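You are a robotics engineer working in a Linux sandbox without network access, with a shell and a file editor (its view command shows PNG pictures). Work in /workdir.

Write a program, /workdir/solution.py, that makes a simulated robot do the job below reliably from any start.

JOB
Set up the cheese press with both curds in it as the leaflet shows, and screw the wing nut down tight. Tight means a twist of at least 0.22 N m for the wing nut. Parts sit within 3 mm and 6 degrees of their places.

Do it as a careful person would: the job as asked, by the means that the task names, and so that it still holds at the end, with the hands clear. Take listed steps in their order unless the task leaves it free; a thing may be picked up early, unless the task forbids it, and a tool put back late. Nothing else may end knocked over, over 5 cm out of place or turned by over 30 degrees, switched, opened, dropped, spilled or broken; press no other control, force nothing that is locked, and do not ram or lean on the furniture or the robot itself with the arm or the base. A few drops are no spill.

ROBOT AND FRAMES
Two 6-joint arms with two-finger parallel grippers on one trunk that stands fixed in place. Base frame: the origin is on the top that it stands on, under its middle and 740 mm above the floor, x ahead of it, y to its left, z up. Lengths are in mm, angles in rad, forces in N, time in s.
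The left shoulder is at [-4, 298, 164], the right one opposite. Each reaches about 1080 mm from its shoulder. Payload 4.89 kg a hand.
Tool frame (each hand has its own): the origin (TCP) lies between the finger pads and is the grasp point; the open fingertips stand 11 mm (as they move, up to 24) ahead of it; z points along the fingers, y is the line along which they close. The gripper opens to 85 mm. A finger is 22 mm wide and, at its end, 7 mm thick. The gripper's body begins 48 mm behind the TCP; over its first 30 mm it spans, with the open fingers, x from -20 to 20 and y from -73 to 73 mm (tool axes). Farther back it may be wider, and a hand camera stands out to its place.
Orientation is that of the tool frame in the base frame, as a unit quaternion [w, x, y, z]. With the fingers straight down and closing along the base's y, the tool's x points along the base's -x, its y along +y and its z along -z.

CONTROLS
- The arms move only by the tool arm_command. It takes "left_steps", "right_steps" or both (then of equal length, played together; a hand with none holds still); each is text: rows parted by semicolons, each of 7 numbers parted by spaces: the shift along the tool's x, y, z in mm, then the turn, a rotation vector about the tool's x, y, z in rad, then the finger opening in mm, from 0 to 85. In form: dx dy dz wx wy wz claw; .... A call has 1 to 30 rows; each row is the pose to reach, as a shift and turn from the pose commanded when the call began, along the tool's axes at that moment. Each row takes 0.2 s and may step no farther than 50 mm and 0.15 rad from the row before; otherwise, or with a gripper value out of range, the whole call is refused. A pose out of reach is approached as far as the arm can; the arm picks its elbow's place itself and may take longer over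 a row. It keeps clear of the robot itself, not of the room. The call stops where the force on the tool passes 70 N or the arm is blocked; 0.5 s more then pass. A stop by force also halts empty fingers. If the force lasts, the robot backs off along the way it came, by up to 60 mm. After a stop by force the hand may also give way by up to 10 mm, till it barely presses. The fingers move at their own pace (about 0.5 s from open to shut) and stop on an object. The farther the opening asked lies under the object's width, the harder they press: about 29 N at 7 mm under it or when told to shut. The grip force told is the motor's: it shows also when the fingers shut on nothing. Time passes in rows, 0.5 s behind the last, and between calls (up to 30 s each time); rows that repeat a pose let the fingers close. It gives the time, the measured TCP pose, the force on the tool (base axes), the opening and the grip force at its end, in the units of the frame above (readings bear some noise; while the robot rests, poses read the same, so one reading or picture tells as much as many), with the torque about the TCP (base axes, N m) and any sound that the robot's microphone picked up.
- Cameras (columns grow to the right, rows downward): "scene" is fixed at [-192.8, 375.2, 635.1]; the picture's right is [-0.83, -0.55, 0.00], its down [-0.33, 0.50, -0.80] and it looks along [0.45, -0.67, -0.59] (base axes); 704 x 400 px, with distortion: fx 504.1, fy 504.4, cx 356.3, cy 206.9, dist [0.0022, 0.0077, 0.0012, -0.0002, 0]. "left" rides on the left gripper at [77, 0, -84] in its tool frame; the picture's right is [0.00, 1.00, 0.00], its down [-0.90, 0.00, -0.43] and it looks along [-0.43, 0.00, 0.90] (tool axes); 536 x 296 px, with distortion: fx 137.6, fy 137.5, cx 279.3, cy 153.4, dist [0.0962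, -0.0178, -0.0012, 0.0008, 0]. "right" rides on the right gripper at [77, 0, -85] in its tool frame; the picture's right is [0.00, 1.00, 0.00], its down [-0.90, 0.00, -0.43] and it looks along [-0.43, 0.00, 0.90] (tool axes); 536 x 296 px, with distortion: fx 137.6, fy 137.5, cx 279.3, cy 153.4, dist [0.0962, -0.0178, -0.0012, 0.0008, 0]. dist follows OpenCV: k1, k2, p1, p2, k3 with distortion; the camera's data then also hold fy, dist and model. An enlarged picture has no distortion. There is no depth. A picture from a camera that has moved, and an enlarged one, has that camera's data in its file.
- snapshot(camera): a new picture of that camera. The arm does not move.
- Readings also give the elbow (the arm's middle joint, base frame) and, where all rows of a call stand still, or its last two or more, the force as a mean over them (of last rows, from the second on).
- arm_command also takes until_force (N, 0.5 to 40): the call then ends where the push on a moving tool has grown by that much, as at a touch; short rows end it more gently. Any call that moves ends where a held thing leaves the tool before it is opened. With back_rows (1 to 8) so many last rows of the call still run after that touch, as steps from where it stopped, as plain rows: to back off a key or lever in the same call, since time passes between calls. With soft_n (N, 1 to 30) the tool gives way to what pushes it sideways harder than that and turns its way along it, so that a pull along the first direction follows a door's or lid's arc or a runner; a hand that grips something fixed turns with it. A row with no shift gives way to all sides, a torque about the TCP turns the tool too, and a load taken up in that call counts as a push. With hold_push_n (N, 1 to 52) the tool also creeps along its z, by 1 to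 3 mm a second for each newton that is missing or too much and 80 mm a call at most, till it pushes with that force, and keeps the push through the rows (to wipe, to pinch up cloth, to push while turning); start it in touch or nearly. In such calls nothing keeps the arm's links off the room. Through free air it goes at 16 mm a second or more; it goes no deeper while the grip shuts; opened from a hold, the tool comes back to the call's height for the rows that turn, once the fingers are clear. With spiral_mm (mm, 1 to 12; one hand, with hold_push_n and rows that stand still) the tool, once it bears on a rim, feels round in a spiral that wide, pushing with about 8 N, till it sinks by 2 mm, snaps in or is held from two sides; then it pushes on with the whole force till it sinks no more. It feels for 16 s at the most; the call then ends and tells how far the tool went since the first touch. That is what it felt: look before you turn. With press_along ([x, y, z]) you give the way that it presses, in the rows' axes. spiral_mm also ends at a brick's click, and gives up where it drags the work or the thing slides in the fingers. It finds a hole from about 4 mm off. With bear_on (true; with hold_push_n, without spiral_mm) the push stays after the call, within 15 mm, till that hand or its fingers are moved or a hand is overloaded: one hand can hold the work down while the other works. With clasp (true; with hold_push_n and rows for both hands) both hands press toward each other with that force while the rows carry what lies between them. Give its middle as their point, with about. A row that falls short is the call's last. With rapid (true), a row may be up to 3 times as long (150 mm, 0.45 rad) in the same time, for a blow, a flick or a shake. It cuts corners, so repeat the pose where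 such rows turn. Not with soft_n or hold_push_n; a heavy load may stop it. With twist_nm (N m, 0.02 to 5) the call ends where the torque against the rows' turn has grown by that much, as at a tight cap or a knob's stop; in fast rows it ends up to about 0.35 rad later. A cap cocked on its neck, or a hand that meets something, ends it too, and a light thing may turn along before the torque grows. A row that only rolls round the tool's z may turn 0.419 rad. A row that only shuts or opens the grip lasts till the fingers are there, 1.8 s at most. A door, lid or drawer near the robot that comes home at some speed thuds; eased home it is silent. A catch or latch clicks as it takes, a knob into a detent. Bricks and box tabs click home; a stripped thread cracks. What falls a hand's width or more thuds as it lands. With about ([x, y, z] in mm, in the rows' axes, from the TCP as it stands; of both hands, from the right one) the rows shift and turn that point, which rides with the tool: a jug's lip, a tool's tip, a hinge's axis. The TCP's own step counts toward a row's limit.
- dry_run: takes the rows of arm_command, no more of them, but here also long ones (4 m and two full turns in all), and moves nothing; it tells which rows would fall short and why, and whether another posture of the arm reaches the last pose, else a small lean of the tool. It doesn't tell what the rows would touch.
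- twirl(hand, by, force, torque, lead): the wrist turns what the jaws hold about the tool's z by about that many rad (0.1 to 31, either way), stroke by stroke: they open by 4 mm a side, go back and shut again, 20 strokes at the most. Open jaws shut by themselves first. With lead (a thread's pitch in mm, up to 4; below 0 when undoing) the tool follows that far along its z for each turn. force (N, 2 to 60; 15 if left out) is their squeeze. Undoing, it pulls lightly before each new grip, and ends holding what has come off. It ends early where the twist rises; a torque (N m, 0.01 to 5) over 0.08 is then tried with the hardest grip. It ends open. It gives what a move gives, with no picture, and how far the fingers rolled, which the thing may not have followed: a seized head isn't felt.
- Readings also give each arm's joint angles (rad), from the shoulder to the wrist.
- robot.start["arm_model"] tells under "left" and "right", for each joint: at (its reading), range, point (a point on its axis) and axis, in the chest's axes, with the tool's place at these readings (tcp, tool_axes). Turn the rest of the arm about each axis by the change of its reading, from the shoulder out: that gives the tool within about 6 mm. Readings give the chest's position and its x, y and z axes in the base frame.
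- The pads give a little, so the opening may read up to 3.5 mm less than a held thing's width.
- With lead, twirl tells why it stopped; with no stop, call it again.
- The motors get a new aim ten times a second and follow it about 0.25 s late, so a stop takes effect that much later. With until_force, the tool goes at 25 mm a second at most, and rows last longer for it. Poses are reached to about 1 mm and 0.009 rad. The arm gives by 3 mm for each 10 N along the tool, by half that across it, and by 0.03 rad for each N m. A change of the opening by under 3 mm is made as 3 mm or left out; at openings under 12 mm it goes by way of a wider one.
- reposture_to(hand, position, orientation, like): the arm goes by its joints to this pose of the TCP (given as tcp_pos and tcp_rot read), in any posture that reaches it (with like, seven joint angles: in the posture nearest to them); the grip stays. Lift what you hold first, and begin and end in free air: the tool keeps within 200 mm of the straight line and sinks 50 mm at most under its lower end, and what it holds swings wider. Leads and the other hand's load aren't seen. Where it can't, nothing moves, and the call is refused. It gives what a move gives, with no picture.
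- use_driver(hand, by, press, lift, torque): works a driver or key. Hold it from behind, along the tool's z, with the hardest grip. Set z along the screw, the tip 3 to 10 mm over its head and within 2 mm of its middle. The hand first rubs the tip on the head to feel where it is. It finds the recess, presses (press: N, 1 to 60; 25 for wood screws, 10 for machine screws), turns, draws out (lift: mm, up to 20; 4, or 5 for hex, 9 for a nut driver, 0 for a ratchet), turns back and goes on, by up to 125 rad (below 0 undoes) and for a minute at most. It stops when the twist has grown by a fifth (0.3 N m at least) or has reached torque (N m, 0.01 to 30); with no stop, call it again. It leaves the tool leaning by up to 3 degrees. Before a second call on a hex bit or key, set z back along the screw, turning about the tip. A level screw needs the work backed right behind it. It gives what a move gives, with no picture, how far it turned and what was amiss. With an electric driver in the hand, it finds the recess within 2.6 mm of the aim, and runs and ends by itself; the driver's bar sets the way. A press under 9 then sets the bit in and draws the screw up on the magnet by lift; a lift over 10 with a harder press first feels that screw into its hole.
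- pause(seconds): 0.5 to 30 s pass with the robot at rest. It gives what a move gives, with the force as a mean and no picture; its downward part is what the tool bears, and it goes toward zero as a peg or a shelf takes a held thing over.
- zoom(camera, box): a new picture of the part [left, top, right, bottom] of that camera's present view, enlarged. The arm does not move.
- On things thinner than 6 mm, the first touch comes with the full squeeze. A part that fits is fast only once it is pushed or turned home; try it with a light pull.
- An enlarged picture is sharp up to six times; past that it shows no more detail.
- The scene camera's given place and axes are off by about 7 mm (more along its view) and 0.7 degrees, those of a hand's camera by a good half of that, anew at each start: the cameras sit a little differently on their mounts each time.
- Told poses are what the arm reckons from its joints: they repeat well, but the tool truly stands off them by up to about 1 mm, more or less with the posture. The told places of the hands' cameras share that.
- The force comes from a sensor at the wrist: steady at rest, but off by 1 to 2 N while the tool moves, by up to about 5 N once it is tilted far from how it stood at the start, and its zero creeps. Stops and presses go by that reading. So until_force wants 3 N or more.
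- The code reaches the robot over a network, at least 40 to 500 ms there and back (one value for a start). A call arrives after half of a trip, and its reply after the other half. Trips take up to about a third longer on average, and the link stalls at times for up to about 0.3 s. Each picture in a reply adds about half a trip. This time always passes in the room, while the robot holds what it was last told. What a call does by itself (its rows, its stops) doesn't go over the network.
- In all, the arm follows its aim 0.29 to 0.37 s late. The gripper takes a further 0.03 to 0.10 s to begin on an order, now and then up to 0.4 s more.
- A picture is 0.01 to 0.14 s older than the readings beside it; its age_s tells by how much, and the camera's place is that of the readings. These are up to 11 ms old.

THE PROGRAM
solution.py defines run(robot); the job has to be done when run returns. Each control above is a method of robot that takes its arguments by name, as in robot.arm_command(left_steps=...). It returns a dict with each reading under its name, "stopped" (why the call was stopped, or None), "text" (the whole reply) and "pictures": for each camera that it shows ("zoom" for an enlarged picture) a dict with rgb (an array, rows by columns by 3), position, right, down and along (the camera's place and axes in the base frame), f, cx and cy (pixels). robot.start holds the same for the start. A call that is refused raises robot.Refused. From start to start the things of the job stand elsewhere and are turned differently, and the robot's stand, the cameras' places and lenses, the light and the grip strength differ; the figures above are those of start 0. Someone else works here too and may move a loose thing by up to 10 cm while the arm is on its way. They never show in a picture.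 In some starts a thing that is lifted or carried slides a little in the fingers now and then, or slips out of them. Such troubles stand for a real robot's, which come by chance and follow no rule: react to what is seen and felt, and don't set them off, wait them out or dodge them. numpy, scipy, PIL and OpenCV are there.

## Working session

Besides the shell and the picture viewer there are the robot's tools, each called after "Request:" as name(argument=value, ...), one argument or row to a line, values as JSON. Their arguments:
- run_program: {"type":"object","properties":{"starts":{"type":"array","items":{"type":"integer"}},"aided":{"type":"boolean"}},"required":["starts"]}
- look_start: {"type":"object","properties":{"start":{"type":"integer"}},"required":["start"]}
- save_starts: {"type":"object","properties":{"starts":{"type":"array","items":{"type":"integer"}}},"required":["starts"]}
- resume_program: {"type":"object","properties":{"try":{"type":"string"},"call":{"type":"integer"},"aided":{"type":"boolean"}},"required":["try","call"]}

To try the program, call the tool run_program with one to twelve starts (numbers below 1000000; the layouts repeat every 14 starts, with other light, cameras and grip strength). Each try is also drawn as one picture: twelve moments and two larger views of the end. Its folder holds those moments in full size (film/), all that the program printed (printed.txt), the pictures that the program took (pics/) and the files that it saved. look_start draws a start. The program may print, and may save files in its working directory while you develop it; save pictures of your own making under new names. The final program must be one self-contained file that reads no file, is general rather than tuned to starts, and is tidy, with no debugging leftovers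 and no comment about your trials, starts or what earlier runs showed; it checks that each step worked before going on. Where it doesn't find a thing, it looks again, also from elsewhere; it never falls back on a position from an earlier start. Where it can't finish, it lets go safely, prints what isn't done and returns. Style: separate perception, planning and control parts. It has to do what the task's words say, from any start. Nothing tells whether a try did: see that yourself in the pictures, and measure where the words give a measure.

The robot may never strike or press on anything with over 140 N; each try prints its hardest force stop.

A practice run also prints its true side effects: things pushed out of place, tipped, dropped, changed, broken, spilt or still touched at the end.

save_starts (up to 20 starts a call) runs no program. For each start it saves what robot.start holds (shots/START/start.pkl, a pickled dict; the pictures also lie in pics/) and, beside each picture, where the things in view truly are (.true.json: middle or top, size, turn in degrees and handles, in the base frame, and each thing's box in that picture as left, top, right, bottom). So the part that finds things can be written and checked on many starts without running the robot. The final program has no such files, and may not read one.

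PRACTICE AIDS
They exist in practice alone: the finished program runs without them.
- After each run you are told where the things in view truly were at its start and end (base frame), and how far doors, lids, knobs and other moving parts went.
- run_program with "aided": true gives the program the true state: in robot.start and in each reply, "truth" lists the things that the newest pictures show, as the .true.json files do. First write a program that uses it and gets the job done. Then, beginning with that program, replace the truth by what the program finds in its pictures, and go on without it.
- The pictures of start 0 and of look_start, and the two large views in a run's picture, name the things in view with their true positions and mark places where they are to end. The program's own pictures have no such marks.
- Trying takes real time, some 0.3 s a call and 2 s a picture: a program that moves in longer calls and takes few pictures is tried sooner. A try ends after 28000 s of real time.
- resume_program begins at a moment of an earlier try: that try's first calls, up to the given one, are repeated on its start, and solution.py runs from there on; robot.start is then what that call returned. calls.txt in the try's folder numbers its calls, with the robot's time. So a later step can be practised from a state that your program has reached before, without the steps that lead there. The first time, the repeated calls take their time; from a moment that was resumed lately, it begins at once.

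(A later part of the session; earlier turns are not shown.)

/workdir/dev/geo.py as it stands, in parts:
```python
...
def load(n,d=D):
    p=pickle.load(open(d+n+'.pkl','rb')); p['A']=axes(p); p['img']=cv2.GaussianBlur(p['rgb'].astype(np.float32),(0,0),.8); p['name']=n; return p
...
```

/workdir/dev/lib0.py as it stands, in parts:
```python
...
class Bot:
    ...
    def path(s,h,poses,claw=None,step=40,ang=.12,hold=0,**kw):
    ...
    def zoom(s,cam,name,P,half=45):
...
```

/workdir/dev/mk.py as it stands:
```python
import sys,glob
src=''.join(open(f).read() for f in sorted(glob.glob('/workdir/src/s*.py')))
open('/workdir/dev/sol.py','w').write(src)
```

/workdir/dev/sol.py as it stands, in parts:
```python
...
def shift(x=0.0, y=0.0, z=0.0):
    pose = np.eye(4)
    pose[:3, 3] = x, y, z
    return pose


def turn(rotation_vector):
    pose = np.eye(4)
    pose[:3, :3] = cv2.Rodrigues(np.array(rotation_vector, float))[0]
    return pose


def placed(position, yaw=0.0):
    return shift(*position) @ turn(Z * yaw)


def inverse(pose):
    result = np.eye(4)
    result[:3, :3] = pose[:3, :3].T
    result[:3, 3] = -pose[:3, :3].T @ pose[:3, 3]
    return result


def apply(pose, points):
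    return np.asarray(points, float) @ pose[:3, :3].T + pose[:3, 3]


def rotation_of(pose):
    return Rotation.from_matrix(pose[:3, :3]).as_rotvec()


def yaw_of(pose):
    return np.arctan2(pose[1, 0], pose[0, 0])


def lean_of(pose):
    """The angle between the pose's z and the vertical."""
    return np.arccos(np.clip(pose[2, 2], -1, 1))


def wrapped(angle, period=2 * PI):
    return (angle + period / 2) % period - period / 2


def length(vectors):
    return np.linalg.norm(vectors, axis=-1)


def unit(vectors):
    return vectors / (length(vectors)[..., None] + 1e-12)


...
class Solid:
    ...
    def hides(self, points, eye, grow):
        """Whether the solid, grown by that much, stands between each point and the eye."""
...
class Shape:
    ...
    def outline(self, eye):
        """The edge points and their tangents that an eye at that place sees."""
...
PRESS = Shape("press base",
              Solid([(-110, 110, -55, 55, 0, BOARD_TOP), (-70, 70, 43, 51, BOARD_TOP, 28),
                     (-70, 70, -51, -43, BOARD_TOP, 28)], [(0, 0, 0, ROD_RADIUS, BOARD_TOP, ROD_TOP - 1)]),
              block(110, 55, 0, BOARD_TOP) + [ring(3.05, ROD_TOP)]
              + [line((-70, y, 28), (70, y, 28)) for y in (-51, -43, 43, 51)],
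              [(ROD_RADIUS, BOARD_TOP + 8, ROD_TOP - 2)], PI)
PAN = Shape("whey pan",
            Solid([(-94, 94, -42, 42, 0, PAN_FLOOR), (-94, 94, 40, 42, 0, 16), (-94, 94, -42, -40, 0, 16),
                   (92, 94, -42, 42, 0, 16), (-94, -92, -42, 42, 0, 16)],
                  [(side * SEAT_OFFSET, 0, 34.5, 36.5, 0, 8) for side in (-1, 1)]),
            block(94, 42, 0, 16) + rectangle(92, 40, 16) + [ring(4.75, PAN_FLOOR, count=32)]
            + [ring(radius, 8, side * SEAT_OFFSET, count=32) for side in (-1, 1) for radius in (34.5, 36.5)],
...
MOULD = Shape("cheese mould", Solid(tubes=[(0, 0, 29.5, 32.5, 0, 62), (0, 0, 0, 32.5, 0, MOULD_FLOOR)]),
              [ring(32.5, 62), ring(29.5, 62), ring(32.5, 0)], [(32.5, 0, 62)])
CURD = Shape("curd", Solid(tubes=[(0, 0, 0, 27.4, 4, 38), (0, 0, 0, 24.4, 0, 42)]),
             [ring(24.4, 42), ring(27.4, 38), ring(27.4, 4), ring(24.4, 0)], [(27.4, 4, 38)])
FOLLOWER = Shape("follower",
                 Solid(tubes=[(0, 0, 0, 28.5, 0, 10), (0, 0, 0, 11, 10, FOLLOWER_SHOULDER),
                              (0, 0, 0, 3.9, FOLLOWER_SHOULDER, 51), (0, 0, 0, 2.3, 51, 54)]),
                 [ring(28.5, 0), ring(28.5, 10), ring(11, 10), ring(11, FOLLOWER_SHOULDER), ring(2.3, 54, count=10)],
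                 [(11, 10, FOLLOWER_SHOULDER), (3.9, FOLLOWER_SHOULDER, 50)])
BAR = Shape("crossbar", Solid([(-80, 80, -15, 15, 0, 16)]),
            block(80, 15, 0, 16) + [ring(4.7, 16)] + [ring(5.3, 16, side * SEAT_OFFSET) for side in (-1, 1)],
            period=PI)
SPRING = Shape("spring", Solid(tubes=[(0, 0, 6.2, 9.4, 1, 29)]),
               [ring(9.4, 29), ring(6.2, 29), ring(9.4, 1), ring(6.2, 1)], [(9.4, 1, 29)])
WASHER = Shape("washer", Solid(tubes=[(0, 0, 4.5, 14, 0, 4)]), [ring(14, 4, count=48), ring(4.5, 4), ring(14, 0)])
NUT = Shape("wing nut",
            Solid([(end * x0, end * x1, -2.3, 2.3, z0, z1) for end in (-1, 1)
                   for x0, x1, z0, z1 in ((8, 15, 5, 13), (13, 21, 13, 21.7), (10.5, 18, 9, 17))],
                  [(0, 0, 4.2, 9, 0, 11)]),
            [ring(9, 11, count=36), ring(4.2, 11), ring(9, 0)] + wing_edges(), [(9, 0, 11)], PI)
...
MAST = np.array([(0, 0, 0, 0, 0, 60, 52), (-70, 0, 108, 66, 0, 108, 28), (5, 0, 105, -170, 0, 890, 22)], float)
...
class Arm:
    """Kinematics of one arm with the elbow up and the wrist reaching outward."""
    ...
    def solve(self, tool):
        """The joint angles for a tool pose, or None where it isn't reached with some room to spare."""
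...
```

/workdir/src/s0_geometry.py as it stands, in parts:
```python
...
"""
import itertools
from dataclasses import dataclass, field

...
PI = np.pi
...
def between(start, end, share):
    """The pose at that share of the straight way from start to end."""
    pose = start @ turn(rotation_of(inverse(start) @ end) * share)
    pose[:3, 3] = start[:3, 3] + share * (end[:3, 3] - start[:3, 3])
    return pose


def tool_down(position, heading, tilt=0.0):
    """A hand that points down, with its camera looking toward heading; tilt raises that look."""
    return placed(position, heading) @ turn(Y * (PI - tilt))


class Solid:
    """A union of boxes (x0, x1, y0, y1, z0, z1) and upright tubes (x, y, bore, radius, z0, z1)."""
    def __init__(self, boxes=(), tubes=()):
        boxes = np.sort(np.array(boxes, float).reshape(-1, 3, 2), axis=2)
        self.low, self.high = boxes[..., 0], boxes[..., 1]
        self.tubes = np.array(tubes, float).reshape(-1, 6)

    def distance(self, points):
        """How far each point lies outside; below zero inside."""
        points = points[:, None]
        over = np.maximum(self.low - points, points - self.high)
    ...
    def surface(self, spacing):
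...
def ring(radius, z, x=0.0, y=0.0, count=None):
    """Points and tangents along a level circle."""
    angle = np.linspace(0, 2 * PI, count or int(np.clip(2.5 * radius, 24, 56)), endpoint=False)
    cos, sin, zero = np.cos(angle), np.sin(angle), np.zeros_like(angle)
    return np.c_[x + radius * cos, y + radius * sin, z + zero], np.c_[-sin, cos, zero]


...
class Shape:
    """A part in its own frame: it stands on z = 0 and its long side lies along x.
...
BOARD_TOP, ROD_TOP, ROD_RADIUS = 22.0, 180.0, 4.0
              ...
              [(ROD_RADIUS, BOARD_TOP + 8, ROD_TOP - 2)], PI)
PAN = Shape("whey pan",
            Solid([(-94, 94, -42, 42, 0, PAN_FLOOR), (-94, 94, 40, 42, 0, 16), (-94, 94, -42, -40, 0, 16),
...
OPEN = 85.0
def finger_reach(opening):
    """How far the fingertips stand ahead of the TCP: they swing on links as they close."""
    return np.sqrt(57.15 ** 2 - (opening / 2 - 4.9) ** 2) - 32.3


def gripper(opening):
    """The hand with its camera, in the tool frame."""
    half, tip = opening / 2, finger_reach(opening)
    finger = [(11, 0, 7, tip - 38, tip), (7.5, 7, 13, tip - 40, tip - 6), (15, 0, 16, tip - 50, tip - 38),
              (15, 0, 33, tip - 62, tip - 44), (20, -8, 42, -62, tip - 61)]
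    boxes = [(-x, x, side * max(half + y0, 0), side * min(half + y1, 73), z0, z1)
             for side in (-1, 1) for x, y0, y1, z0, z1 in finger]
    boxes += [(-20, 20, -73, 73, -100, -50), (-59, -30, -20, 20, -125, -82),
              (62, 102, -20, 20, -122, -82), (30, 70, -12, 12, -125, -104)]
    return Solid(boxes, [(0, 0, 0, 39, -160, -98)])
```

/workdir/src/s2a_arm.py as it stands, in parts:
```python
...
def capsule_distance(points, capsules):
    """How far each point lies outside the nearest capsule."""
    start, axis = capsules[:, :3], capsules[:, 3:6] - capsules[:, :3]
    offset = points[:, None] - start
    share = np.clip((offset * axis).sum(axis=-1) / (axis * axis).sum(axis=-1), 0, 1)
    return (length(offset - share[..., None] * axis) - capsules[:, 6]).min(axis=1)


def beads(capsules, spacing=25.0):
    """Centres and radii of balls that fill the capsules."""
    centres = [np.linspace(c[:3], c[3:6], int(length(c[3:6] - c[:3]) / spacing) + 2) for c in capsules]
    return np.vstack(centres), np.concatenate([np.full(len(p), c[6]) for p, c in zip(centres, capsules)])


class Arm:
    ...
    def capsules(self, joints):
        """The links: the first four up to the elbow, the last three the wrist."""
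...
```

```bash
cd /workdir; python3 - <<'E'
import pickle,numpy as np,re,collections
o=pickle.load(open('runs/007_start23/dry.pkl','rb'))
print(collections.Counter(re.sub(r'[-\d.]+','#',x[3])[:110] for x in o).most_common(8))
for k,n in enumerate(['grip-base','grip-fore','wrist-base','grip-mast','arm-mast']):
    L=sorted((round(x[1].min()),'fall short' in x[3] and 'would fall short:' in x[3]) for x in o if x[1].argmin()==k)
    print(n,' '.join(('%dX' if b else '%d')%a for a,b in L))
E
```

```text
[('every row is in reach', 140), ("right hand would fall short: row # (row #: the arm would meet the robot's body; short by # mm and # rad; no cl", 29), ("right hand would fall short: row #, #, # (row #: the arm would meet the robot's body; short by # mm and # rad;", 26), ("right hand would fall short: row #, # (row #: the arm would meet the robot's body; short by # mm and # rad; no", 20), ('right hand would fall short: row #, #, #, #, # (row #: joint # at its end (# is at the shoulder); short by # m', 5), ('right hand would fall short: row #, #, #, #, #, # (row #: joint # at its end (# is at the shoulder); short by ', 5), ('right hand would fall short: row #, #, #, # (row #: joint # at its end (# is at the shoulder); short by # mm a', 4), ("right hand would fall short: row # (row #: the arm would meet the robot's body; short by # mm and # rad; anoth", 3)]
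grip-base -9X -9X -8X -8X -6X -6X -6X -6X -6X -5X -4X -4X -4X -4X -3X -3X -3X -2X -1 0X 1X 1X 1X 1X 1X 1X 1X 2X 3X 5 5X 5X 5X 5X 6X 7X 7X 7X 8X 8X 8X 9 9X 9X 9X 10 10X 10X 12X 13 13X 13X 14X 15X 15X 16X 16X 16X 16X 16X 17X 17X 17X 18X 18X 20X 21 21X 21X 21X 22X 23 23 23X 23X 24 24 24X 24X 24X 25 25 25 25X 26 26 27 27 27 27X 29 29 29 29X 30 30 30 31 32 34 34X 35 35 35 35 35 36 36 36 36X 37 37 37 39 39 39 39 39 39 39 39 40 40 40 40 41 42 42 43 44 44 44 44X 45
grip-fore 33 33 41 42 42 44
wrist-base 18X 19X 25X 25X 27X 27X 30X 31X 32X 35 35X 37 40 41 45 45
grip-mast -10X -9 -9 -9 -8 -8X -7 -6 -5 -4 -4 2 2 3 3 4 6 7 12 12 12 12 12X 14 16 16X 18 22 22 22 23X 24 24 25X 26 27 28 30 32 32X 33 33 34 34 34 34 35 35 36 37 38 38X 39 39 40 40X 41 42 42
arm-mast -1 1X 11X 12 14 25X 27 30 32 33
```

```bash
cd /workdir; cat > src/s1a_fit.py <<'E'


# ======================================================================================
# PERCEPTION
# ======================================================================================

def camera_pose(picture):
    """The camera's pose as the robot tells it."""
    u, _, v = np.linalg.svd(np.array([picture[key] for key in ("right", "down", "along")]).T)
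    pose = shift(*picture["position"])
    pose[:3, :3] = u @ v
    return pose


@dataclass
class Mount:
    """How the camera truly sits, relative to its told pose."""
    error: np.ndarray = field(default_factory=lambda: np.eye(4))


class View:
    """A picture without distortion, with what is known to stand in its way: (solid, pose) pairs."""

    def __init__(self, picture, mount, screens=(), links=None):
        self.rgb, self.told, self.mount = picture["rgb"], camera_pose(picture), mount
        self.focal, self.centre = picture["f"], np.array([picture["cx"], picture["cy"]]) - 0.5
        self.screens, self.links = list(screens), links
        smooth = cv2.GaussianBlur(self.rgb.astype(np.float32), (0, 0), 0.9)
        channels = smooth @ np.array([[0.4, 0.4, 0.4], [1, -1, 0], [0.35, 0.35, -0.7]], np.float32).T
        level = cv2.GaussianBlur(channels[..., 0], (0, 0), 5)[..., None] + 30
        self.slopes = [cv2.Sobel(channels, -1, dx, 1 - dx) / (8 * level) for dx in (1, 0)]
        self.grain = float(np.percentile(np.hypot(*map(length, self.slopes)), 35))

    @property
    def camera(self):
        return self.told @ self.mount.error

    @property
    def eye(self):
        return self.camera[:3, 3]

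    def project(self, points):
        local = apply(inverse(self.camera), points)
        return local[..., :2] / np.maximum(local[..., 2:], 1) * self.focal + self.centre

    def rays(self, pixels):
        flat = (np.asarray(pixels, float) - self.centre) / self.focal
        return np.concatenate([flat, np.ones_like(flat[..., :1])], axis=-1) @ self.camera[:3, :3].T

    def ground(self, pixels, z=0.0):
        """Where the pixels' rays meet the level z."""
        rays = self.rays(pixels)
        return self.eye + rays * (z - self.eye[2]) / np.minimum(rays[..., 2:], -0.05)

    def frames(self, points):
        pixels = self.project(points)
        return ((pixels > 2) & (pixels < np.array(self.rgb.shape[1::-1]) - 3)).all(axis=-1)

    def sees(self, points, screens=()):
        return self.frames(points) & ~hidden(points, self.eye, [*self.screens, *screens])

    def edges(self, pixels, normals, reach):
        """Offsets (px) and weights of the clearest edges that cross each normal."""
        steps = np.arange(-reach, reach + 0.1, 0.5)
        grid = (pixels[:, None] + steps[:, None] * normals[:, None]).astype(np.float32)
        dx, dy = (cv2.remap(slope, grid[..., 0], grid[..., 1], cv2.INTER_CUBIC) for slope in self.slopes)
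        nx, ny = normals.T[..., None, None]
        across, along = length(dx * nx + dy * ny), length(dy * nx - dx * ny)
        before, middle, after = across[:, :-2], across[:, 1:-1], across[:, 2:]
        clear = np.maximum(middle - 1.5 * along[:, 1:-1] - self.grain, 0)
        weight = np.where((middle > before) & (middle >= after), clear / (clear + 0.006 + self.grain), 0)
        offset = steps[1:-1] + 0.25 * (after - before) / np.maximum(2 * middle - before - after, 1e-9)
        best = np.argsort(-weight, axis=1)[:, :8]
        return np.take_along_axis(offset, best, 1).clip(-reach, reach), np.take_along_axis(weight, best, 1)


def hidden(points, eye, screens, grow=1.0):
    """Which points lie behind one of the (solid, pose) pairs."""
    result = np.zeros(len(points), bool)
    for solid, pose in screens:
        back = inverse(pose)
        result |= solid.hides(apply(back, points), apply(back, eye), grow)
    return result


class Trace:
    """A shape's outline in a view and the edges found near it, measured in mm across the line of sight."""

    def __init__(self, shape, pose, view, screens, reach):
        points, tangents = shape.outline(apply(inverse(pose), view.eye))
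        points, tangents = apply(pose, points), tangents @ pose[:3, :3].T
        seen = view.sees(points, screens)
        self.points, tangents = points[seen], tangents[seen]
        if not seen.any():
            return
        camera = view.camera
        pixels = view.project(self.points)
        normals = unit(view.project(self.points + 0.1 * tangents) - pixels) @ np.array([[0, 1], [-1, 0]])
        self.pixel = apply(inverse(camera), self.points)[:, 2] / view.focal
        recede = -(normals * (pixels - view.centre)).sum(axis=1) / view.focal
        self.gradient = np.c_[normals, recede] @ camera[:3, :3].T
        offsets, self.weights = view.edges(pixels, normals, int(np.clip(reach / self.pixel.min(), 5, 90)))
        self.offsets = offsets * self.pixel[:, None]

    def jacobian(self, frame):
        """How the outline moves with shifts along the frame's axes and turns about them."""
        return np.hstack([self.gradient @ frame[:3, :3],
                          np.cross(self.points - frame[:3, 3], self.gradient) @ frame[:3, :3]])


class Evidence:
    """Several traces as one problem, linear in the unknowns."""

    def __init__(self, traces, jacobians):
        self.jacobian = np.vstack(jacobians)
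        self.offsets, self.weights = (np.vstack([getattr(t, key) for t in traces]) for key in ("offsets", "weights"))
        self.sigma = np.hypot(0.9 * np.concatenate([t.pixel for t in traces]), 0.15)

    def agreement(self, change, widen=1.0):
        misses = self.offsets - (self.jacobian @ change)[:, None]
        return self.weights * np.exp(-0.5 * (misses / (widen * self.sigma[:, None])) ** 2)

    def search(self, slack):
        """The best change within the slack, by a swarm that draws together."""
        random = np.random.default_rng(0)
        rows = np.arange(len(self.sigma))
        scatter = length(self.jacobian * slack)
        bins = np.linspace(-4, 4, 241)
        swarm = random.normal(size=(2500, len(slack))) * 1.2
        for spread in (0.3, 0.2, 0.13, 0.08, 0.05, 0.03, 0.02):
            width = np.hypot(self.sigma, 0.7 * spread * scatter)
            span = scatter + self.sigma
            misses = self.offsets[:, None] - (bins * span[:, None])[..., None]
            table = (self.weights[:, None] * np.exp(-0.5 * (misses / width[:, None, None]) ** 2)).max(axis=2)
            cells = np.rint(((swarm * slack) @ self.jacobian.T / span + 4) * 30).astype(int).clip(0, 240)
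            score = table[rows, cells].mean(axis=1) - 0.004 * (swarm ** 2).sum(axis=1)
            best = swarm[np.argsort(-score)[:30]]
            swarm = np.vstack([best, np.repeat(best, 25, axis=0) + random.normal(size=(750, len(slack))) * spread])
        return best[0] * slack

    def settle(self, slack, done):
        """The change that brings the outline onto its nearest edges; done is the change made so far."""
        change = np.zeros(len(slack))
        scaled = self.jacobian * slack
        for widen in (2.0, 1.6, 1.3, 1.0, 1.0):
            agreement = self.agreement(change, widen)
            nearest = agreement.argmax(axis=1)[:, None]
            weight = np.take_along_axis(agreement, nearest, 1)[:, 0] / self.sigma ** 2 / 3
            target = np.take_along_axis(self.offsets, nearest, 1)[:, 0]
            change = slack * np.linalg.solve(scaled.T * weight @ scaled + np.eye(len(slack)),
                                             scaled.T * weight @ target - done / np.maximum(slack, 1e-9))
        return change


def nudged(pose, frame, change):
    return frame @ shift(*change[:3]) @ turn(change[3:]) @ inverse(frame) @ pose


def fit(shape, pose, views, slack, frame=None, screens=()):
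    """Fit a shape's outline to the views, starting at pose.

    slack tells how far it may shift along and turn about the axes of frame (by default the base's
    axes at the part's middle). Returns the pose and the share of the outline that lies on edges.
    """
    slack, done = np.array(slack, float), np.zeros(6)
    if frame is None:
        frame = shift(*apply(pose, Z * shape.height / 2))
    wide = 3 * (length(slack[:3]) + length(slack[3:]) * shape.radius / 2)
    for reach in (wide, 2.0, 1.0, 1.0):
        traces = [t for t in (Trace(shape, pose, view, screens, reach) for view in views) if len(t.points)]
        if sum(len(t.points) for t in traces) < 20:
            return pose, 0.0
        evidence = Evidence(traces, [t.jacobian(frame) for t in traces])
        change = evidence.search(slack) if reach is wide else evidence.settle(slack, done)
        pose, done = nudged(pose, frame, change), done + change
    return pose, float(evidence.agreement(change, 1.3).max(axis=1).mean())


def calibrate(mount, views, things, pull=6):
    """Correct the camera's mount so that things on the table, (shape, pose) pairs, fit in all views at once."""
    slack = np.concatenate([[3, 3, 3, 0.006, 0.006, 0.006], *[[5, 5, 0.4, 0, 0, 0.05]] * len(things)])
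    poses, done = [pose for _, pose in things], np.zeros(len(slack))
    for round_ in range(pull):
        traces, jacobians = [], []
        for view, (k, (shape, _)) in itertools.product(views, enumerate(things)):
            others = [(things[j][0].solid, poses[j]) for j in range(len(things)) if j != k]
            seen = poses[k]
            if round_ < 2:
                seen, quality = fit(shape, seen, [view], np.array([3, 3, 2, 0, 0, 0.015]) / (1 + round_), None, others)
                if quality < 0.3:
                    continue
            trace = Trace(shape, seen, view, others, 1.5)
            if len(trace.points) < 20:
                continue
            jacobian = np.zeros((len(trace.points), len(slack)))
            jacobian[:, :6] = -trace.jacobian(view.camera)
            jacobian[:, 6 * k + 6:6 * k + 12] = trace.jacobian(shift(*poses[k][:3, 3]))
            if round_ < 2:
                moved = trace.points - apply(poses[k] @ inverse(seen), trace.points)
                trace.offsets = np.tile((moved * trace.gradient).sum(axis=1)[:, None], trace.offsets.shape[1])
                trace.pixel = trace.pixel + 2.0 / (1 + 2 * round_)
            traces.append(trace)
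            jacobians.append(jacobian)
        evidence = Evidence(traces, jacobians)
        change = evidence.settle(slack, done)
        done += change
        mount.error = mount.error @ shift(*change[:3]) @ turn(change[3:6])
        poses = [nudged(pose, shift(*pose[:3, 3]), change[6 * k + 6:6 * k + 12]) for k, pose in enumerate(poses)]
    return poses, float(evidence.agreement(change, 1.3).max(axis=1).mean())
E
cat > dev/viz.py <<'E'
import sys; sys.path.insert(0,'/workdir/dev')
from sol import *
import pickle,glob,time
np.set_printoptions(precision=2,suppress=True,linewidth=170)
def overlay(view,items,screens=(),s=2):
    im=cv2.resize(np.ascontiguousarray(view.rgb[:,:,::-1]),None,fx=s,fy=s,interpolation=cv2.INTER_CUBIC)
    for shape,pose in items:
        P=apply(pose,shape.outline(apply(inverse(pose),view.eye))[0]);ok=view.sees(P,screens)
        for u,o in zip(view.project(P),ok):
            if abs(u).max()<3000: cv2.circle(im,(int(round((u[0]+.5)*s-.5)),int(round((u[1]+.5)*s-.5))),1,(255,0,255) if o else (255,128,0),-1)
    return im
def mont(name,ims,nc,W=1600):
    H=max(i.shape[0] for i in ims);w=max(i.shape[1] for i in ims);nr=-(-len(ims)//nc);M=np.zeros((nr*H,nc*w,3),np.uint8)
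    for k,i in enumerate(ims): M[k//nc*H:k//nc*H+i.shape[0],k%nc*w:k%nc*w+i.shape[1]]=i
    if M.shape[1]>W: M=cv2.resize(M,None,fx=W/M.shape[1],fy=W/M.shape[1],interpolation=cv2.INTER_AREA)
    cv2.imwrite('/workdir/dev/'+name+'.png',M)
def ps(T): return '[%.2f %.2f %.2f] yaw %.2f lean %.2f'%(*T[:3,3],np.degrees(yaw_of(T)),np.degrees(lean_of(T)))
NAMES={s.name:s for s in(PRESS,PAN,MOULD,CURD,FOLLOWER,BAR,SPRING,WASHER,NUT)}
def truth_parts(views):
    out={}
    for v in views:
        for t in v['truth'] or []:
            if t['name'] in NAMES:
                k=[k for k in out if k[0]==t['name'] and length(np.array(k[1])-t['centre'])<8]
                out[k[0] if k else (t['name'],tuple(t['centre']))]=t
    return [(NAMES[t['name']],placed([*t['centre'][:2],t['centre'][2]-t['size'][2]/2],np.radians(t['yaw'])),t) for t in out.values()]
E
python3 dev/mk.py; cat > dev/t2.py <<'E'
from viz import *
for f in sorted(glob.glob('/workdir/runs/00[56]*/survey.pkl')):
    d=pickle.load(open(f,'rb'));m=Mount();V=[View(p,m) for p in d['views']]
    parts=[(s,p) for s,p,t in truth_parts(d['views']) if t['tilt']==0]
    t=time.time();poses,q=calibrate(m,V,[x for x in parts if x[0] in(PRESS,PAN,MOULD,BAR)]);print(f,m.error[:3,3],rotation_of(m.error)*1000,round(q,2),round(time.time()-t,1),[round(v.grain,4) for v in V[:3]])
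    for s,p in parts:
        t=time.time();r,q=fit(s,shift(2,-2,0)@p,V,[3,3,2,0,0,.03 if s.period else 0]);print('   ',s.name,(r-p)[:3,3],round(np.degrees(wrapped(yaw_of(r)-yaw_of(p))),1),round(q,2),round(time.time()-t,2))
E
python3 dev/t2.py
```

```text
/workdir/runs/005_start20/survey.pkl [0.71 1.4  2.5 ] [-0.85 -7.11  2.56] 0.7 3.6 [0.0107, 0.0113, 0.0114]
    press base [-0.2  -0.86  1.39] 0.3 0.59 0.42
    whey pan [ 0.2  -1.02  0.34] 0.0 0.66 0.65
    cheese mould [-0.39 -1.52 -0.55] 0.0 0.83 0.19
    curd [-1.34 -1.12 -0.81] 0.0 0.73 0.16
    follower [-0.65 -1.41 -0.05] 0.0 0.31 0.18
    cheese mould [-1.28 -1.9  -0.42] 0.0 0.84 0.19
    curd [-1.16 -2.07 -0.42] 0.0 0.73 0.26
    follower [-0.74 -1.36 -0.19] 0.0 0.49 0.3
    crossbar [-0.4  -0.56 -0.59] 0.3 0.76 0.2
    spring [-1.33 -1.7  -0.38] 0.0 0.79 0.1
    washer [-0.57 -0.97  0.4 ] 0.0 0.54 0.22
    wing nut [-0.06 -0.83 -0.71] 0.0 0.55 0.23
/workdir/runs/006_start14/survey.pkl [ 2.98 -2.91  3.17] [ 2.85 -3.74 10.5 ] 0.65 4.6 [0.0089, 0.0095, 0.0103]
    press base [ 1.17 -0.32  0.4 ] -0.3 0.58 0.69
    whey pan [1.76 0.1  1.12] -0.1 0.59 0.83
    cheese mould [ 1.56 -0.04 -0.42] 0.0 0.81 0.26
    curd [0.94 0.17 0.37] 0.0 0.66 0.21
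    follower [ 1.34  0.17 -0.52] 0.0 0.49 0.27
    cheese mould [ 0.98  0.39 -0.52] 0.0 0.8 0.11
    curd [ 2.19 -0.67 -0.67] 0.0 0.69 0.25
    follower [ 0.71 -0.   -0.07] 0.0 0.51 0.29
    crossbar [ 1.34 -0.15 -0.49] -0.3 0.71 0.27
    spring [ 1.47 -0.31  0.85] 0.0 0.65 0.18
    washer [0.96 0.04 0.07] 0.0 0.54 0.17
    wing nut [ 0.96  0.37 -0.82] -0.3 0.45 0.23
/workdir/runs/006_start15/survey.pkl [ 4.07 -2.72 -5.84] [-0.48  1.95 -0.57] 0.67 4.5 [0.0098, 0.0099, 0.0108]
    press base [ 0.81 -1.05  0.44] -0.3 0.59 0.69
    whey pan [ 0.87 -0.99  0.43] 0.3 0.61 0.57
    cheese mould [ 0.21  0.05 -0.07] 0.0 0.83 0.15
    cheese mould [ 1.12 -1.56 -0.48] 0.0 0.81 0.23
    follower [ 0.7  -0.47 -0.67] 0.0 0.51 0.33
    crossbar [ 0.38 -0.77 -0.51] -0.5 0.73 0.26
    spring [ 0.57 -0.69  0.75] 0.0 0.65 0.19
    washer [-0.05 -1.43 -0.37] 0.0 0.59 0.17
    wing nut [ 0.28 -1.3  -0.73] 0.3 0.53 0.28
    curd [ 1.07 -0.87 -0.81] 0.0 0.67 0.12
    follower [ 0.18 -1.28 -0.48] 0.0 0.47 0.24
/workdir/runs/006_start18/survey.pkl [-4.74  1.98 -3.21] [ 4.17 -0.54 -0.1 ] 0.59 4.5 [0.0101, 0.01, 0.0103]
    press base [-0.8  -0.02  0.37] 0.1 0.54 0.54
    whey pan [-0.55 -1.05 -0.37] -0.4 0.51 0.69
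    cheese mould [-0.57  0.06  0.6 ] 0.0 0.59 0.23
    curd [-0.83  0.41 -0.16] 0.0 0.64 0.27
    follower [-0.2   0.03 -1.16] 0.0 0.44 0.18
    cheese mould [-0.7   0.08  0.37] 0.0 0.75 0.24
    curd [ 0.16 -0.18 -0.51] 0.0 0.64 0.33
    follower [-0.83 -0.35 -0.58] 0.0 0.48 0.24
    crossbar [-0.88 -0.66 -1.  ] -0.1 0.69 0.25
    spring [-1.42 -0.21  0.23] 0.0 0.69 0.16
    washer [-0.52 -0.99 -0.79] 0.0 0.43 0.14
    wing nut [-0.19 -0.39 -0.87] -0.3 0.41 0.19
/workdir/runs/006_start24/survey.pkl [-4.68 -2.76  3.73] [0.01 3.41 5.28] 0.68 4.1 [0.0079, 0.008, 0.0091]
    press base [ 1.32 -0.28  1.23] 0.4 0.59 0.53
    whey pan [ 1.2  -0.99  0.32] -0.3 0.61 0.71
    cheese mould [ 1.18 -0.54 -0.38] 0.0 0.87 0.11
    curd [ 1.36 -0.7   0.21] 0.0 0.72 0.21
    follower [ 0.7 -0.6 -0.8] 0.0 0.51 0.24
    cheese mould [ 1.07 -0.37 -0.4 ] 0.0 0.84 0.22
    curd [ 0.76 -0.41 -0.54] 0.0 0.68 0.29
    follower [ 1.05 -1.05 -1.17] 0.0 0.55 0.34
    crossbar [ 0.67 -0.16 -0.75] -0.0 0.76 0.25
    washer [ 0.9 -0.8 -0.5] 0.0 0.55 0.12
    wing nut [ 1.29 -0.86 -1.8 ] -0.0 0.58 0.23
```

```bash
cd /workdir; cat >> src/s0_geometry.py <<'E'


@dataclass(eq=False)
class Part:
    shape: Shape
    pose: np.ndarray

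    @property
    def middle(self):
        return apply(self.pose, Z * self.shape.height / 2)

    @property
    def cloud(self):
        return apply(self.pose, self.shape.cloud)

    @property
    def screen(self):
        return self.shape.solid, self.pose
E
python3 - <<'E'
s=open('/workdir/src/s0_geometry.py').read()
s=s.replace('''def gripper(opening):
    """The hand with its camera, in the tool frame."""
    half, tip = opening / 2, finger_reach(opening)
    finger = [(11, 0, 7, tip - 38, tip), (7.5, 7, 13, tip - 40, tip - 6), (15, 0, 16, tip - 50, tip - 38),
              (15, 0, 33, tip - 62, tip - 44), (20, -8, 42, -62, tip - 61)]
    boxes = [(-x, x, side * max(half + y0, 0), side * min(half + y1, 73), z0, z1)
             for side in (-1, 1) for x, y0, y1, z0, z1 in finger]
    boxes += [(-20, 20, -73, 73, -100, -50), (-59, -30, -20, 20, -125, -82),
              (62, 102, -20, 20, -122, -82), (30, 70, -12, 12, -125, -104)]
    return Solid(boxes, [(0, 0, 0, 39, -160, -98)])
''','''@functools.lru_cache(maxsize=None)
def gripper(opening):
    """The fingertips and the rest of the hand with its camera, as two solids in the tool frame."""
    half, tip = opening / 2, finger_reach(opening)

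    def pairs(*finger):
        return [(-x, x, side * max(half + y0, 0), side * min(half + y1, 73), z0, z1)
                for side in (-1, 1) for x, y0, y1, z0, z1 in finger]

    tips = pairs((11, 0, 7, tip - 38, tip), (7.5, 7, 13, tip - 40, tip - 6))
    links = pairs((15, 0, 16, tip - 50, tip - 38), (15, 0, 33, tip - 62, tip - 44), (20, -8, 42, -62, tip - 61))
    body = [(-20, 20, -73, 73, -100, -52), (-59, -30, -20, 20, -125, -82),
            (62, 102, -20, 20, -122, -82), (30, 70, -12, 12, -125, -104)]
    return Solid(tips), Solid(links + body, [(0, 0, 0, 39, -160, -98)])
''').replace('import itertools\n','import functools\nimport itertools\n')
s=s.replace('''PAN = Shape(''','''ROD_END = Shape("rod", Solid(tubes=[(0, 0, 0, ROD_RADIUS, -40, -1.8), (0, 0, 0, 3.05, -2, 0)]),
                [ring(3.05, 0, count=32), ring(ROD_RADIUS, -1.8, count=32)], [(ROD_RADIUS, -40, -2)])
PAN = Shape(''')
open('/workdir/src/s0_geometry.py','w').write(s)
E
cat > src/s2b_plan.py <<'E'


CAMERA = shift(77, 0, -84.5) @ turn(-Y * np.arcsin(0.43)) @ turn(Z * PI / 2)   # roughly, in the tool frame
HAND_SKIN = gripper(OPEN)[1].surface(25.0)
LOW = 45.0   # up to this height the pictures overstate what lies about


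class Space:
    """Tells how much room the right arm has among a set of things."""

    def __init__(self, arm, fixtures, solid_points, low_points):
        self.arm, self.fixtures, self.solid, self.low = arm, fixtures, solid_points, low_points
        self.tall = solid_points[solid_points[:, 2] > 70][::3]

    def spare(self, tool, opening, load=None):
        """The room beyond the least that is allowed: all but the last entry have to be above zero.

        load is a held part, with its pose in the tool frame. The last entry is for low clutter.
        """
        joints = self.arm.solve(tool)
        if joints is None:
            return np.full(8, -100.0)
        back, (tips, body) = inverse(tool), gripper(round(opening))

        def gap(solid, points, frame=back):
            local = apply(frame, points)
            low, high = solid.bounds
            local = local[((local > low - 30) & (local < high + 30)).all(axis=1)]
            return min(solid.distance(local).min(initial=30), 30)

        links, skin = self.arm.capsules(joints), apply(tool, HAND_SKIN)
        centres, radii = beads(links[4:])
        wrist = radii >= 40
        own = min(capsule_distance(skin, links[:3]).min(),
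                  (capsule_distance(centres[wrist], links[:3]) - radii[wrist]).min())
        every, every_radii = beads(links[2:], 40)
        fixed = min(capsule_distance(skin, self.fixtures).min(),
                    (capsule_distance(every, self.fixtures) - every_radii).min())
        reach = min(capsule_distance(self.tall, links[4:]).min(initial=99), (centres[:, 2] - radii).min() - LOW)
        floor = min(apply(tool, tips.corners)[:, 2].min() + 1.5 * length(tool[:2, 2]) - 0.7, skin[:, 2].min() - 8)
        carried, low = 30.0, min(gap(tips, self.low), gap(body, self.low))
        if load:
            pose, cloud = tool @ load.pose, apply(tool, load.cloud[::7])
            carried = min(gap(load.shape.solid, self.solid, inverse(pose)), cloud[:, 2].min(),
                          capsule_distance(cloud, np.vstack([links[:3], self.fixtures])).min())
            low = min(low, gap(load.shape.solid, self.low, inverse(pose)))
        return np.array([gap(tips, self.solid) - 0.8, gap(body, self.solid) - 4.5, floor, reach - 12,
                         own - 33, fixed - 15, carried, low])

    def discomfort(self, tools, opening):
        """A cost for standing at all these poses; infinite where one of them isn't allowed."""
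        cost = 0.0
        for tool in tools:
            spare = self.spare(tool, opening)
            if spare[:-1].min() < 0:
                return np.inf
            cost = max(cost, np.exp(-spare / 10).clip(0, 3).sum() + 0.03 * self.arm.solve(tool)[5] ** 2)
        return cost

    def route(self, start, goal, opening, load=None):
        """Legs from start to goal, each a list of poses, no higher than they need to be; None if there is no way."""
        ends = [self.spare(tool, opening, load) for tool in (start, goal)]
        need = np.minimum(np.minimum(*ends) - 1, [18, 18, 18, 10, 0, 10, 18, 18])

        def raised(tool, height):
            return shift(z=max(height - tool[2, 3], 0)) @ tool

        def sweep(a, b):
            first, last = self.arm.solve(a), self.arm.solve(b)
            if first is None or last is None:
                return None
            count = int(max(length(a[:3, 3] - b[:3, 3]) / 25, abs(last - first).max() / 0.15)) + 1
            if count <= 5 and length(rotation_of(inverse(a) @ b)) < 0.5:
                return [between(a, b, k / count) for k in range(1, count + 1)]
            return [self.arm.tool(first + (last - first) * k / count) for k in range(1, count)] + [b]

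        def rise(a, b):
            count = int(length(a[:3, 3] - b[:3, 3]) / 25) + 1
            return [between(a, b, k / count) for k in range(1, count + 1)]

        def outward(tool, height):
            position = self.arm.foot * [1, 1, 0] + unit((tool[:3, 3] - self.arm.foot) * [1, 1, 0]) * 400
            return shift(*(position + Z * height - tool[:3, 3])) @ tool

        lowest = min(start[2, 3], goal[2, 3])
        heights = np.arange(lowest, max(lowest + 1, 430), 30)
        for detour, height in itertools.product((False, True), heights):
            a, b = raised(start, height), raised(goal, height)
            if detour:
                a, b = (outward(tool, tool[2, 3]) if length((tool[:3, 3] - self.arm.foot)[:2]) < 400
                        or length(tool[:2, 3]) < 250 else tool for tool in (a, b))
            legs = [sweep(a, b), rise(start, a), rise(b, goal)]
            if legs[0] and all((self.spare(tool, opening, load) >= need).all() for leg in legs for tool in leg):
                return [legs[1], legs[0], legs[2]]
        return None


@dataclass
class Hold:
    """A way to hold a part: the point between the pads, and how far the fingertips reach past it."""
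    width: float
    opening: float
    point: tuple
    bite: float
    cost: float = 0.0

    def tool(self, tilt, spin=0.0):
        """The tool's pose in the part's frame."""
        return turn(Z * spin) @ tool_down(self.point, 0, tilt) @ shift(z=self.bite - finger_reach(self.width))


HOLDS = {
    PAN: [Hold(2, 16, (x, y, 12.5), 3.6, cost) for x, cost in ((30, 0), (-30, 1)) for y in (-41, 41)],
    MOULD: [Hold(65, OPEN, (0, 0, 52), 10)],
    CURD: [Hold(55, 76, (0, 0, 35), 5), Hold(55, 76, (0, 0, 24), 8, 6)],
    FOLLOWER: [Hold(22, 44, (0, 0, 34), 10)],
    BAR: [Hold(30, 52, (x, 0, 9), 6, cost) for x, cost in ((0, 0), (28, 1), (-28, 2))],
    SPRING: [Hold(19, 40, (0, 0, 18), 8), Hold(19, 40, (0, 0, 18), 3, 1), Hold(19, 40, (0, 0, 15), 0, 2)],
    WASHER: [Hold(28, 46, (0, 0, 2), 3.5), Hold(28, 46, (0, 0, 2), 1.1, 1)],
    NUT: [Hold(18, 36, (0, 0, 6), 4), Hold(18, 36, (0, 0, 9), 2, 1)],
}
TILTS = (0.0, 0.25, -0.25, 0.45, -0.45, 0.65, -0.65, 0.8, -0.8, -0.95)
STANDOFF = 60.0


def spins(shape):
    return np.arange(0, 2 * PI - 0.01, shape.period or PI / 12)


def backed(tool, distance):
    return tool @ shift(z=-distance)


def ways_to_take(space, part, hold, tilt):
    """Tool poses that take the part with that hold, the roomiest first, each with its cost."""
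    if min(solid.distance(apply(inverse(hold.tool(tilt)), part.shape.cloud)).min()
           for solid in gripper(round(hold.opening))) < 1:
        return []
    ways = []
    for spin in spins(part.shape):
        tool = part.pose @ hold.tool(tilt, spin)
        if abs(tool[2, 1]) < 0.25 and tool[2, 2] < -0.5:
            cost = space.discomfort([tool, backed(tool, STANDOFF)], hold.opening)
            ways.append((cost + 2 * (1 + tool[2, 2]) + 3 * abs(tool[2, 1]), tool))
    return sorted((way for way in ways if np.isfinite(way[0])), key=lambda way: way[0])


def best_way_to_set(space, shape, target, grasp, opening, rise):
    """The target turned about its axis such that the hand has most room all the way down, with the cost."""
    best = np.inf, None
    for spin in spins(shape):
        tool = target @ turn(Z * spin) @ grasp
        cost = space.discomfort([tool, shift(z=rise / 2) @ tool, shift(z=rise) @ tool, backed(tool, 35)], opening)
        if cost < best[0]:
            best = cost, target @ turn(Z * spin)
    return best
E
python3 - <<'E'
s=open('/workdir/src/s0_geometry.py').read()
s=s.replace('''        self.tubes = np.array(tubes, float).reshape(-1, 6)
''','''        self.tubes = np.array(tubes, float).reshape(-1, 6)
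        around = [[(x - r, x + r), (y - r, y + r), (z0, z1)] for x, y, _, r, z0, z1 in self.tubes]
        self.corners = np.array([corner for box in [*boxes, *around] for corner in itertools.product(*box)])
        self.bounds = self.corners.min(axis=0), self.corners.max(axis=0)
''')
open('/workdir/src/s0_geometry.py','w').write(s)
E
cat > src/s3_control.py <<'E'


# ======================================================================================
# CONTROL
# ======================================================================================

class Trouble(Exception):
    """A step did not go as it should; it may be tried again."""


class Slipped(Trouble):
    """The held part left the fingers."""


def paced(start, leg, step):
    """Poses along the leg, at most step mm apart, that begin and end gently."""
    path = [start, *leg]
    sizes = [max(length(b[:3, 3] - a[:3, 3]) / step, length(rotation_of(inverse(a) @ b)) / 0.13, 1e-6)
             for a, b in zip(path, path[1:])]
    marks = np.r_[0, np.cumsum(sizes)]
    if marks[-1] < 0.005:
        return []
    strides = np.r_[0.5, np.ones(int(np.ceil(marks[-1])) - 1), 0.5] if step > 5 else np.ones(int(np.ceil(marks[-1])))
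    poses = []
    for mark in np.cumsum(strides) / strides.sum() * marks[-1]:
        k = min(np.searchsorted(marks, mark), len(sizes))
        poses.append(between(path[k - 1], path[k], (mark - marks[k - 1]) / sizes[k - 1]))
    return poses


class Hand:
    """One of the robot's hands: its last readings and its motions."""

    def __init__(self, robot, side):
        self.robot, self.side = robot, side
        self.lens = robot.start["pictures"][side]
        self.note(robot.start)
        self.opening = min(self.width, OPEN)
        self.holding = False
        self.camera = inverse(self.pose) @ camera_pose(self.lens)

    def note(self, reply):
        def reading(name):
            return np.array(reply[f"{self.side}_{name}"], float)

        w, x, y, z = reading("tcp_rot")
        self.pose = shift(*reading("tcp_pos")) @ turn(Rotation.from_quat([x, y, z, w]).as_rotvec())
        self.joints = reading("joint angles")[[0, 1, 3, 4, 5, 6]]
        self.width, self.squeeze = float(reading("grip_width")), float(reading("grip_force"))
        self.force, self.torque = reading("force"), reading("wrist_torque")

    def rows(self, poses):
        steps = [inverse(self.pose) @ pose for pose in poses]
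        text = ";".join(" ".join(f"{v:.4f}" for v in (*s[:3, 3], *rotation_of(s), self.opening)) for s in steps)
        return {f"{self.side}_steps": text}

    def can_reach(self, poses):
        return "would fall short" not in self.robot.dry_run(**self.rows(poses))["text"]

    def play(self, poses, **options):
        """Run through the poses, a row each. Returns why the robot stopped early, or None."""
        while poses:
            swept = np.cumsum([length(rotation_of(inverse(a) @ b)) for a, b in zip([self.pose, *poses], poses)])
            count = int(np.clip((swept < 3.0).sum(), 1, 30))
            reply = self.robot.arm_command(**self.rows(poses[:count]), **options)
            self.note(reply)
            if self.holding and self.lost(reply):
                self.holding = False
                raise Slipped("the part slipped out of the fingers")
            if reply["stopped"]:
                return reply["stopped"]
            poses = poses[count:]
            if poses and length(poses[0][:3, 3] - self.pose[:3, 3]) > 49:
                return "the arm fell short"
        return None

    def lost(self, reply):
        return "left the" in (reply["stopped"] or "") or self.width < self.holding - 3.5

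    def move(self, *legs, step=40.0):
        """Move through free air along the legs and come to rest."""
        poses = []
        for leg in legs:
            poses += paced(poses[-1] if poses else self.pose, leg, step)
        goal = legs[-1][-1]
        stop = self.play([*poses, goal, goal])
        if stop or length(self.pose[:3, 3] - goal[:3, 3]) > 4:
            raise Trouble(f"the arm did not get through ({stop or 'it fell short'})")

    def align(self, goal):
        """Get to a pose close by exactly."""
        for _ in range(3):
            self.move([goal], step=15.0)
            miss = inverse(self.pose) @ goal
            if length(miss[:3, 3]) < 0.2 and length(rotation_of(miss)) < 0.004:
                break

    def feel(self, goal, speed, force=4.0):
        """Go toward the goal at that speed (mm/s) until something is touched. True if it was."""
        return bool(self.play([*paced(self.pose, [goal], speed * 0.2), goal], until_force=force))

    def set_fingers(self, opening):
        self.opening = float(np.clip(opening, 0, OPEN))
        self.play([self.pose, self.pose])

    def grip(self, width):
        """Close on a thing of that width. True if it is held."""
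        self.set_fingers(width - 8)
        if width - 3.6 < self.width < width + 2.5 and self.width > self.opening + 0.8 and self.squeeze > 8:
            self.holding = self.width
        return bool(self.holding)

    def release(self, opening):
        self.holding = False
        self.set_fingers(opening)

    def rest(self, seconds=0.5):
        self.note(self.robot.pause(seconds=seconds))

    def picture(self, points=None):
        """An enlarged picture that shows these points; without them, all that lies clear of the fingers."""
        height, width = self.lens["rgb"].shape[:2]
        centre = np.array([self.lens["cx"], self.lens["cy"]])
        if points is None:
            box = [centre[0] - 0.27 * width, 0, centre[0] + 0.27 * width, 0.54 * height]
        else:
            local = apply(inverse(self.pose @ self.camera), points)
            flat = (local[:, :2] / np.maximum(local[:, 2:], 10)).clip(-1.8, 1.8)
            square = (flat ** 2).sum(axis=1, keepdims=True).clip(0, 3.5)
            k1, k2 = self.lens["dist"][:2]
            pixels = centre + self.lens["f"] * flat * (1 + k1 * square + k2 * square ** 2)
            low, high = pixels.min(axis=0), pixels.max(axis=0)
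            size = np.array([width, height])
            half = size / 2 * np.clip(((high - low + 12) / size).max(), 1 / 6, 1)
            middle = np.clip((low + high) / 2, half, size - half)
            box = [*(middle - half), *(middle + half)]
        return self.robot.zoom(camera=self.side, box=[int(round(v)) for v in box])["pictures"]["zoom"]
E
cat > dev/rec.py <<'E'
"""dev-only recording wrapper"""
import pickle,numpy as np,time
class Rec:
    def __init__(s,robot,verbose=False):
        s.r=robot;s.start=robot.start;s.Refused=robot.Refused;s.n=0;s.truth={};s.t=robot.start.get('t',0);s.verbose=verbose
        s.f=open('calls.pkl','wb');pickle.dump(('start',{},robot.start),s.f)
    def __getattr__(s,name):
        def call(**kw):
            r=getattr(s.r,name)(**kw);s.n+=1;s.last=r;s.t=r.get('t',s.t)
            pickle.dump((name,kw,{k:(v if k!='pictures' else {c:{a:b for a,b in p.items() if a!='rgb'} for c,p in v.items()}) for k,v in r.items()}),s.f);s.f.flush()
            extra={k:v for k,v in r.items() if k not in('pictures','text','truth','stopped','t') and not k.startswith(('left','right','chest'))}
            if r.get('stopped') or extra: print('   #%d t=%.0f %s STOP %s %s'%(s.n,s.t,name,r.get('stopped'),extra or ''))
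            if s.verbose and 'right_tcp_pos' in r: print('   #%d'%s.n,name,{k:v for k,v in kw.items() if 'steps' not in k},r['right_tcp_pos'],'F',r['right_force'],'T',r['right_wrist_torque'],'w',r['right_grip_width'],r['right_grip_force'])
            return r
        return call
E
python3 dev/mk.py; cat > dev/t3.py <<'E'
from viz import *
print(CAMERA)
for f in sorted(glob.glob('/workdir/runs/00[56]*/survey.pkl')):
    d=pickle.load(open(f,'rb'));arm=Arm(d['start'],'right');print(f)
    parts=[Part(s,p if t['tilt']<45 else placed([*t['centre'][:2],9.4],np.radians(t['yaw']))@turn(Y*PI/2)@shift(z=-15)) for s,p,t in truth_parts(d['views'])]
    for p in parts:
        if p.shape is PRESS: continue
        sp=Space(arm,MAST,np.vstack([o.cloud for o in parts if o is not p]),np.zeros((0,3)));t=time.time()
        for tilt,hold in itertools.product(TILTS,HOLDS[p.shape]):
            w=ways_to_take(sp,p,hold,tilt)
            if w: break
        if tilt or not w: print('  ',p.shape.name,p.pose[:2,3],'r',length(p.pose[:2,3]-[60,-420]).round(),tilt,hold.bite,len(w),w and (round(w[0][0],1),sp.spare(w[0][1],hold.opening).round()),round(time.time()-t,2))
E
python3 dev/t3.py
```

```text
[[  0.    -0.9   -0.43  77.  ]
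 [  1.     0.     0.     0.  ]
 [  0.    -0.43   0.9  -84.5 ]
 [  0.     0.     0.     1.  ]]
/workdir/runs/005_start20/survey.pkl
   whey pan [ 262. -296.] r 237.0 -0.95 3.6 0 [] 0.21
   follower [   8. -302.] r 129.0 0.65 10 6 (np.float64(1.1), array([ 29.,  26.,  21.,  80.,  23., 125.,  30.,  30.])) 0.11
   follower [ 139. -271.] r 169.0 0.25 10 3 (np.float64(1.0), array([ 29.,  26.,  23.,  87.,   8., 148.,  30.,  30.])) 0.04
   wing nut [ 273. -454.] r 216.0 -0.25 4 1 (np.float64(1.8), array([ 29.,  24.,   0.,  87.,   6., 186.,  30.,  30.])) 0.01
/workdir/runs/006_start14/survey.pkl
   whey pan [ 248. -187.] r 299.0 -0.95 3.6 0 [] 0.2
   follower [ 161. -344.] r 126.0 0.65 10 6 (np.float64(1.1), array([ 29.,  26.,  21.,  70.,  21., 188.,  30.,  30.])) 0.13
   spring [ 229. -327.] r 193.0 0.25 8 5 (np.float64(1.1), array([ 17.,  25.,   9.,  87.,  25., 179.,  30.,  30.])) 0.05
   wing nut [ 141. -262.] r 178.0 0.25 4 1 (np.float64(2.3), array([ 25.,  22.,   0.,  87.,   2., 104.,  30.,  30.])) 0.01
/workdir/runs/006_start15/survey.pkl
   whey pan [ 236. -195.] r 286.0 -0.95 3.6 0 [] 0.24
   follower [ 226. -449.] r 169.0 0.25 10 3 (np.float64(1.0), array([29., 26., 23., 87.,  9., 76., 30., 30.])) 0.03
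   spring [ 240. -329.] r 202.0 0.25 8 8 (np.float64(1.1), array([ 17.,  25.,   9.,  87.,  19., 188.,  30.,  30.])) 0.06
   wing nut [ 239. -375.] r 185.0 0.25 4 1 (np.float64(2.6), array([  5.,   9.,   0.,  87.,  14., 126.,  30.,  30.])) 0.01
   follower [ 121. -269.] r 163.0 0.25 10 1 (np.float64(1.5), array([ 29.,  26.,  23.,  87.,   1., 127.,  30.,  30.])) 0.03
/workdir/runs/006_start18/survey.pkl
   whey pan [ 236. -421.] r 176.0 -0.95 3.6 0 [] 0.2
   cheese mould [ 120. -281.] r 151.0 0.45 10 5 (np.float64(0.8), array([ 29.,  26.,  44.,  87.,  16., 106.,  30.,  30.])) 0.08
   follower [ 193. -566.] r 197.0 0.25 10 7 (np.float64(0.6), array([ 23.,  26.,  23.,  87.,  30., 174.,  30.,  30.])) 0.09
   wing nut [ 110. -579.] r 167.0 0.25 2 1 (np.float64(2.0), array([ 24.,  20.,   5.,  87.,   3., 248.,  30.,  30.])) 0.01
/workdir/runs/006_start24/survey.pkl
   whey pan [ 245. -231.] r 264.0 -0.95 3.6 0 [] 0.18
   cheese mould [130.  14.] r 440.0 0.25 10 6 (np.float64(0.8), array([ 29.,  26.,  46.,  87., 178.,  11.,  30.,  30.])) 0.1
   follower [ 135. -257.] r 179.0 0.25 10 6 (np.float64(0.7), array([ 29.,  26.,  23.,  87.,  20., 107.,  30.,  30.])) 0.05
   follower [ 189. -409.] r 129.0 0.65 10 6 (np.float64(1.0), array([ 29.,  26.,  21.,  73.,  24., 174.,  30.,  30.])) 0.12
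   spring [ 334.7 -475.1] r 280.0 -0.95 0 0 [] 0.03
   wing nut [ 152. -514.] r 132.0 0.45 2 1 (np.float64(1.7), array([ 29.,  26.,   4.,  81.,  10., 188.,  30.,  30.])) 0.01
```

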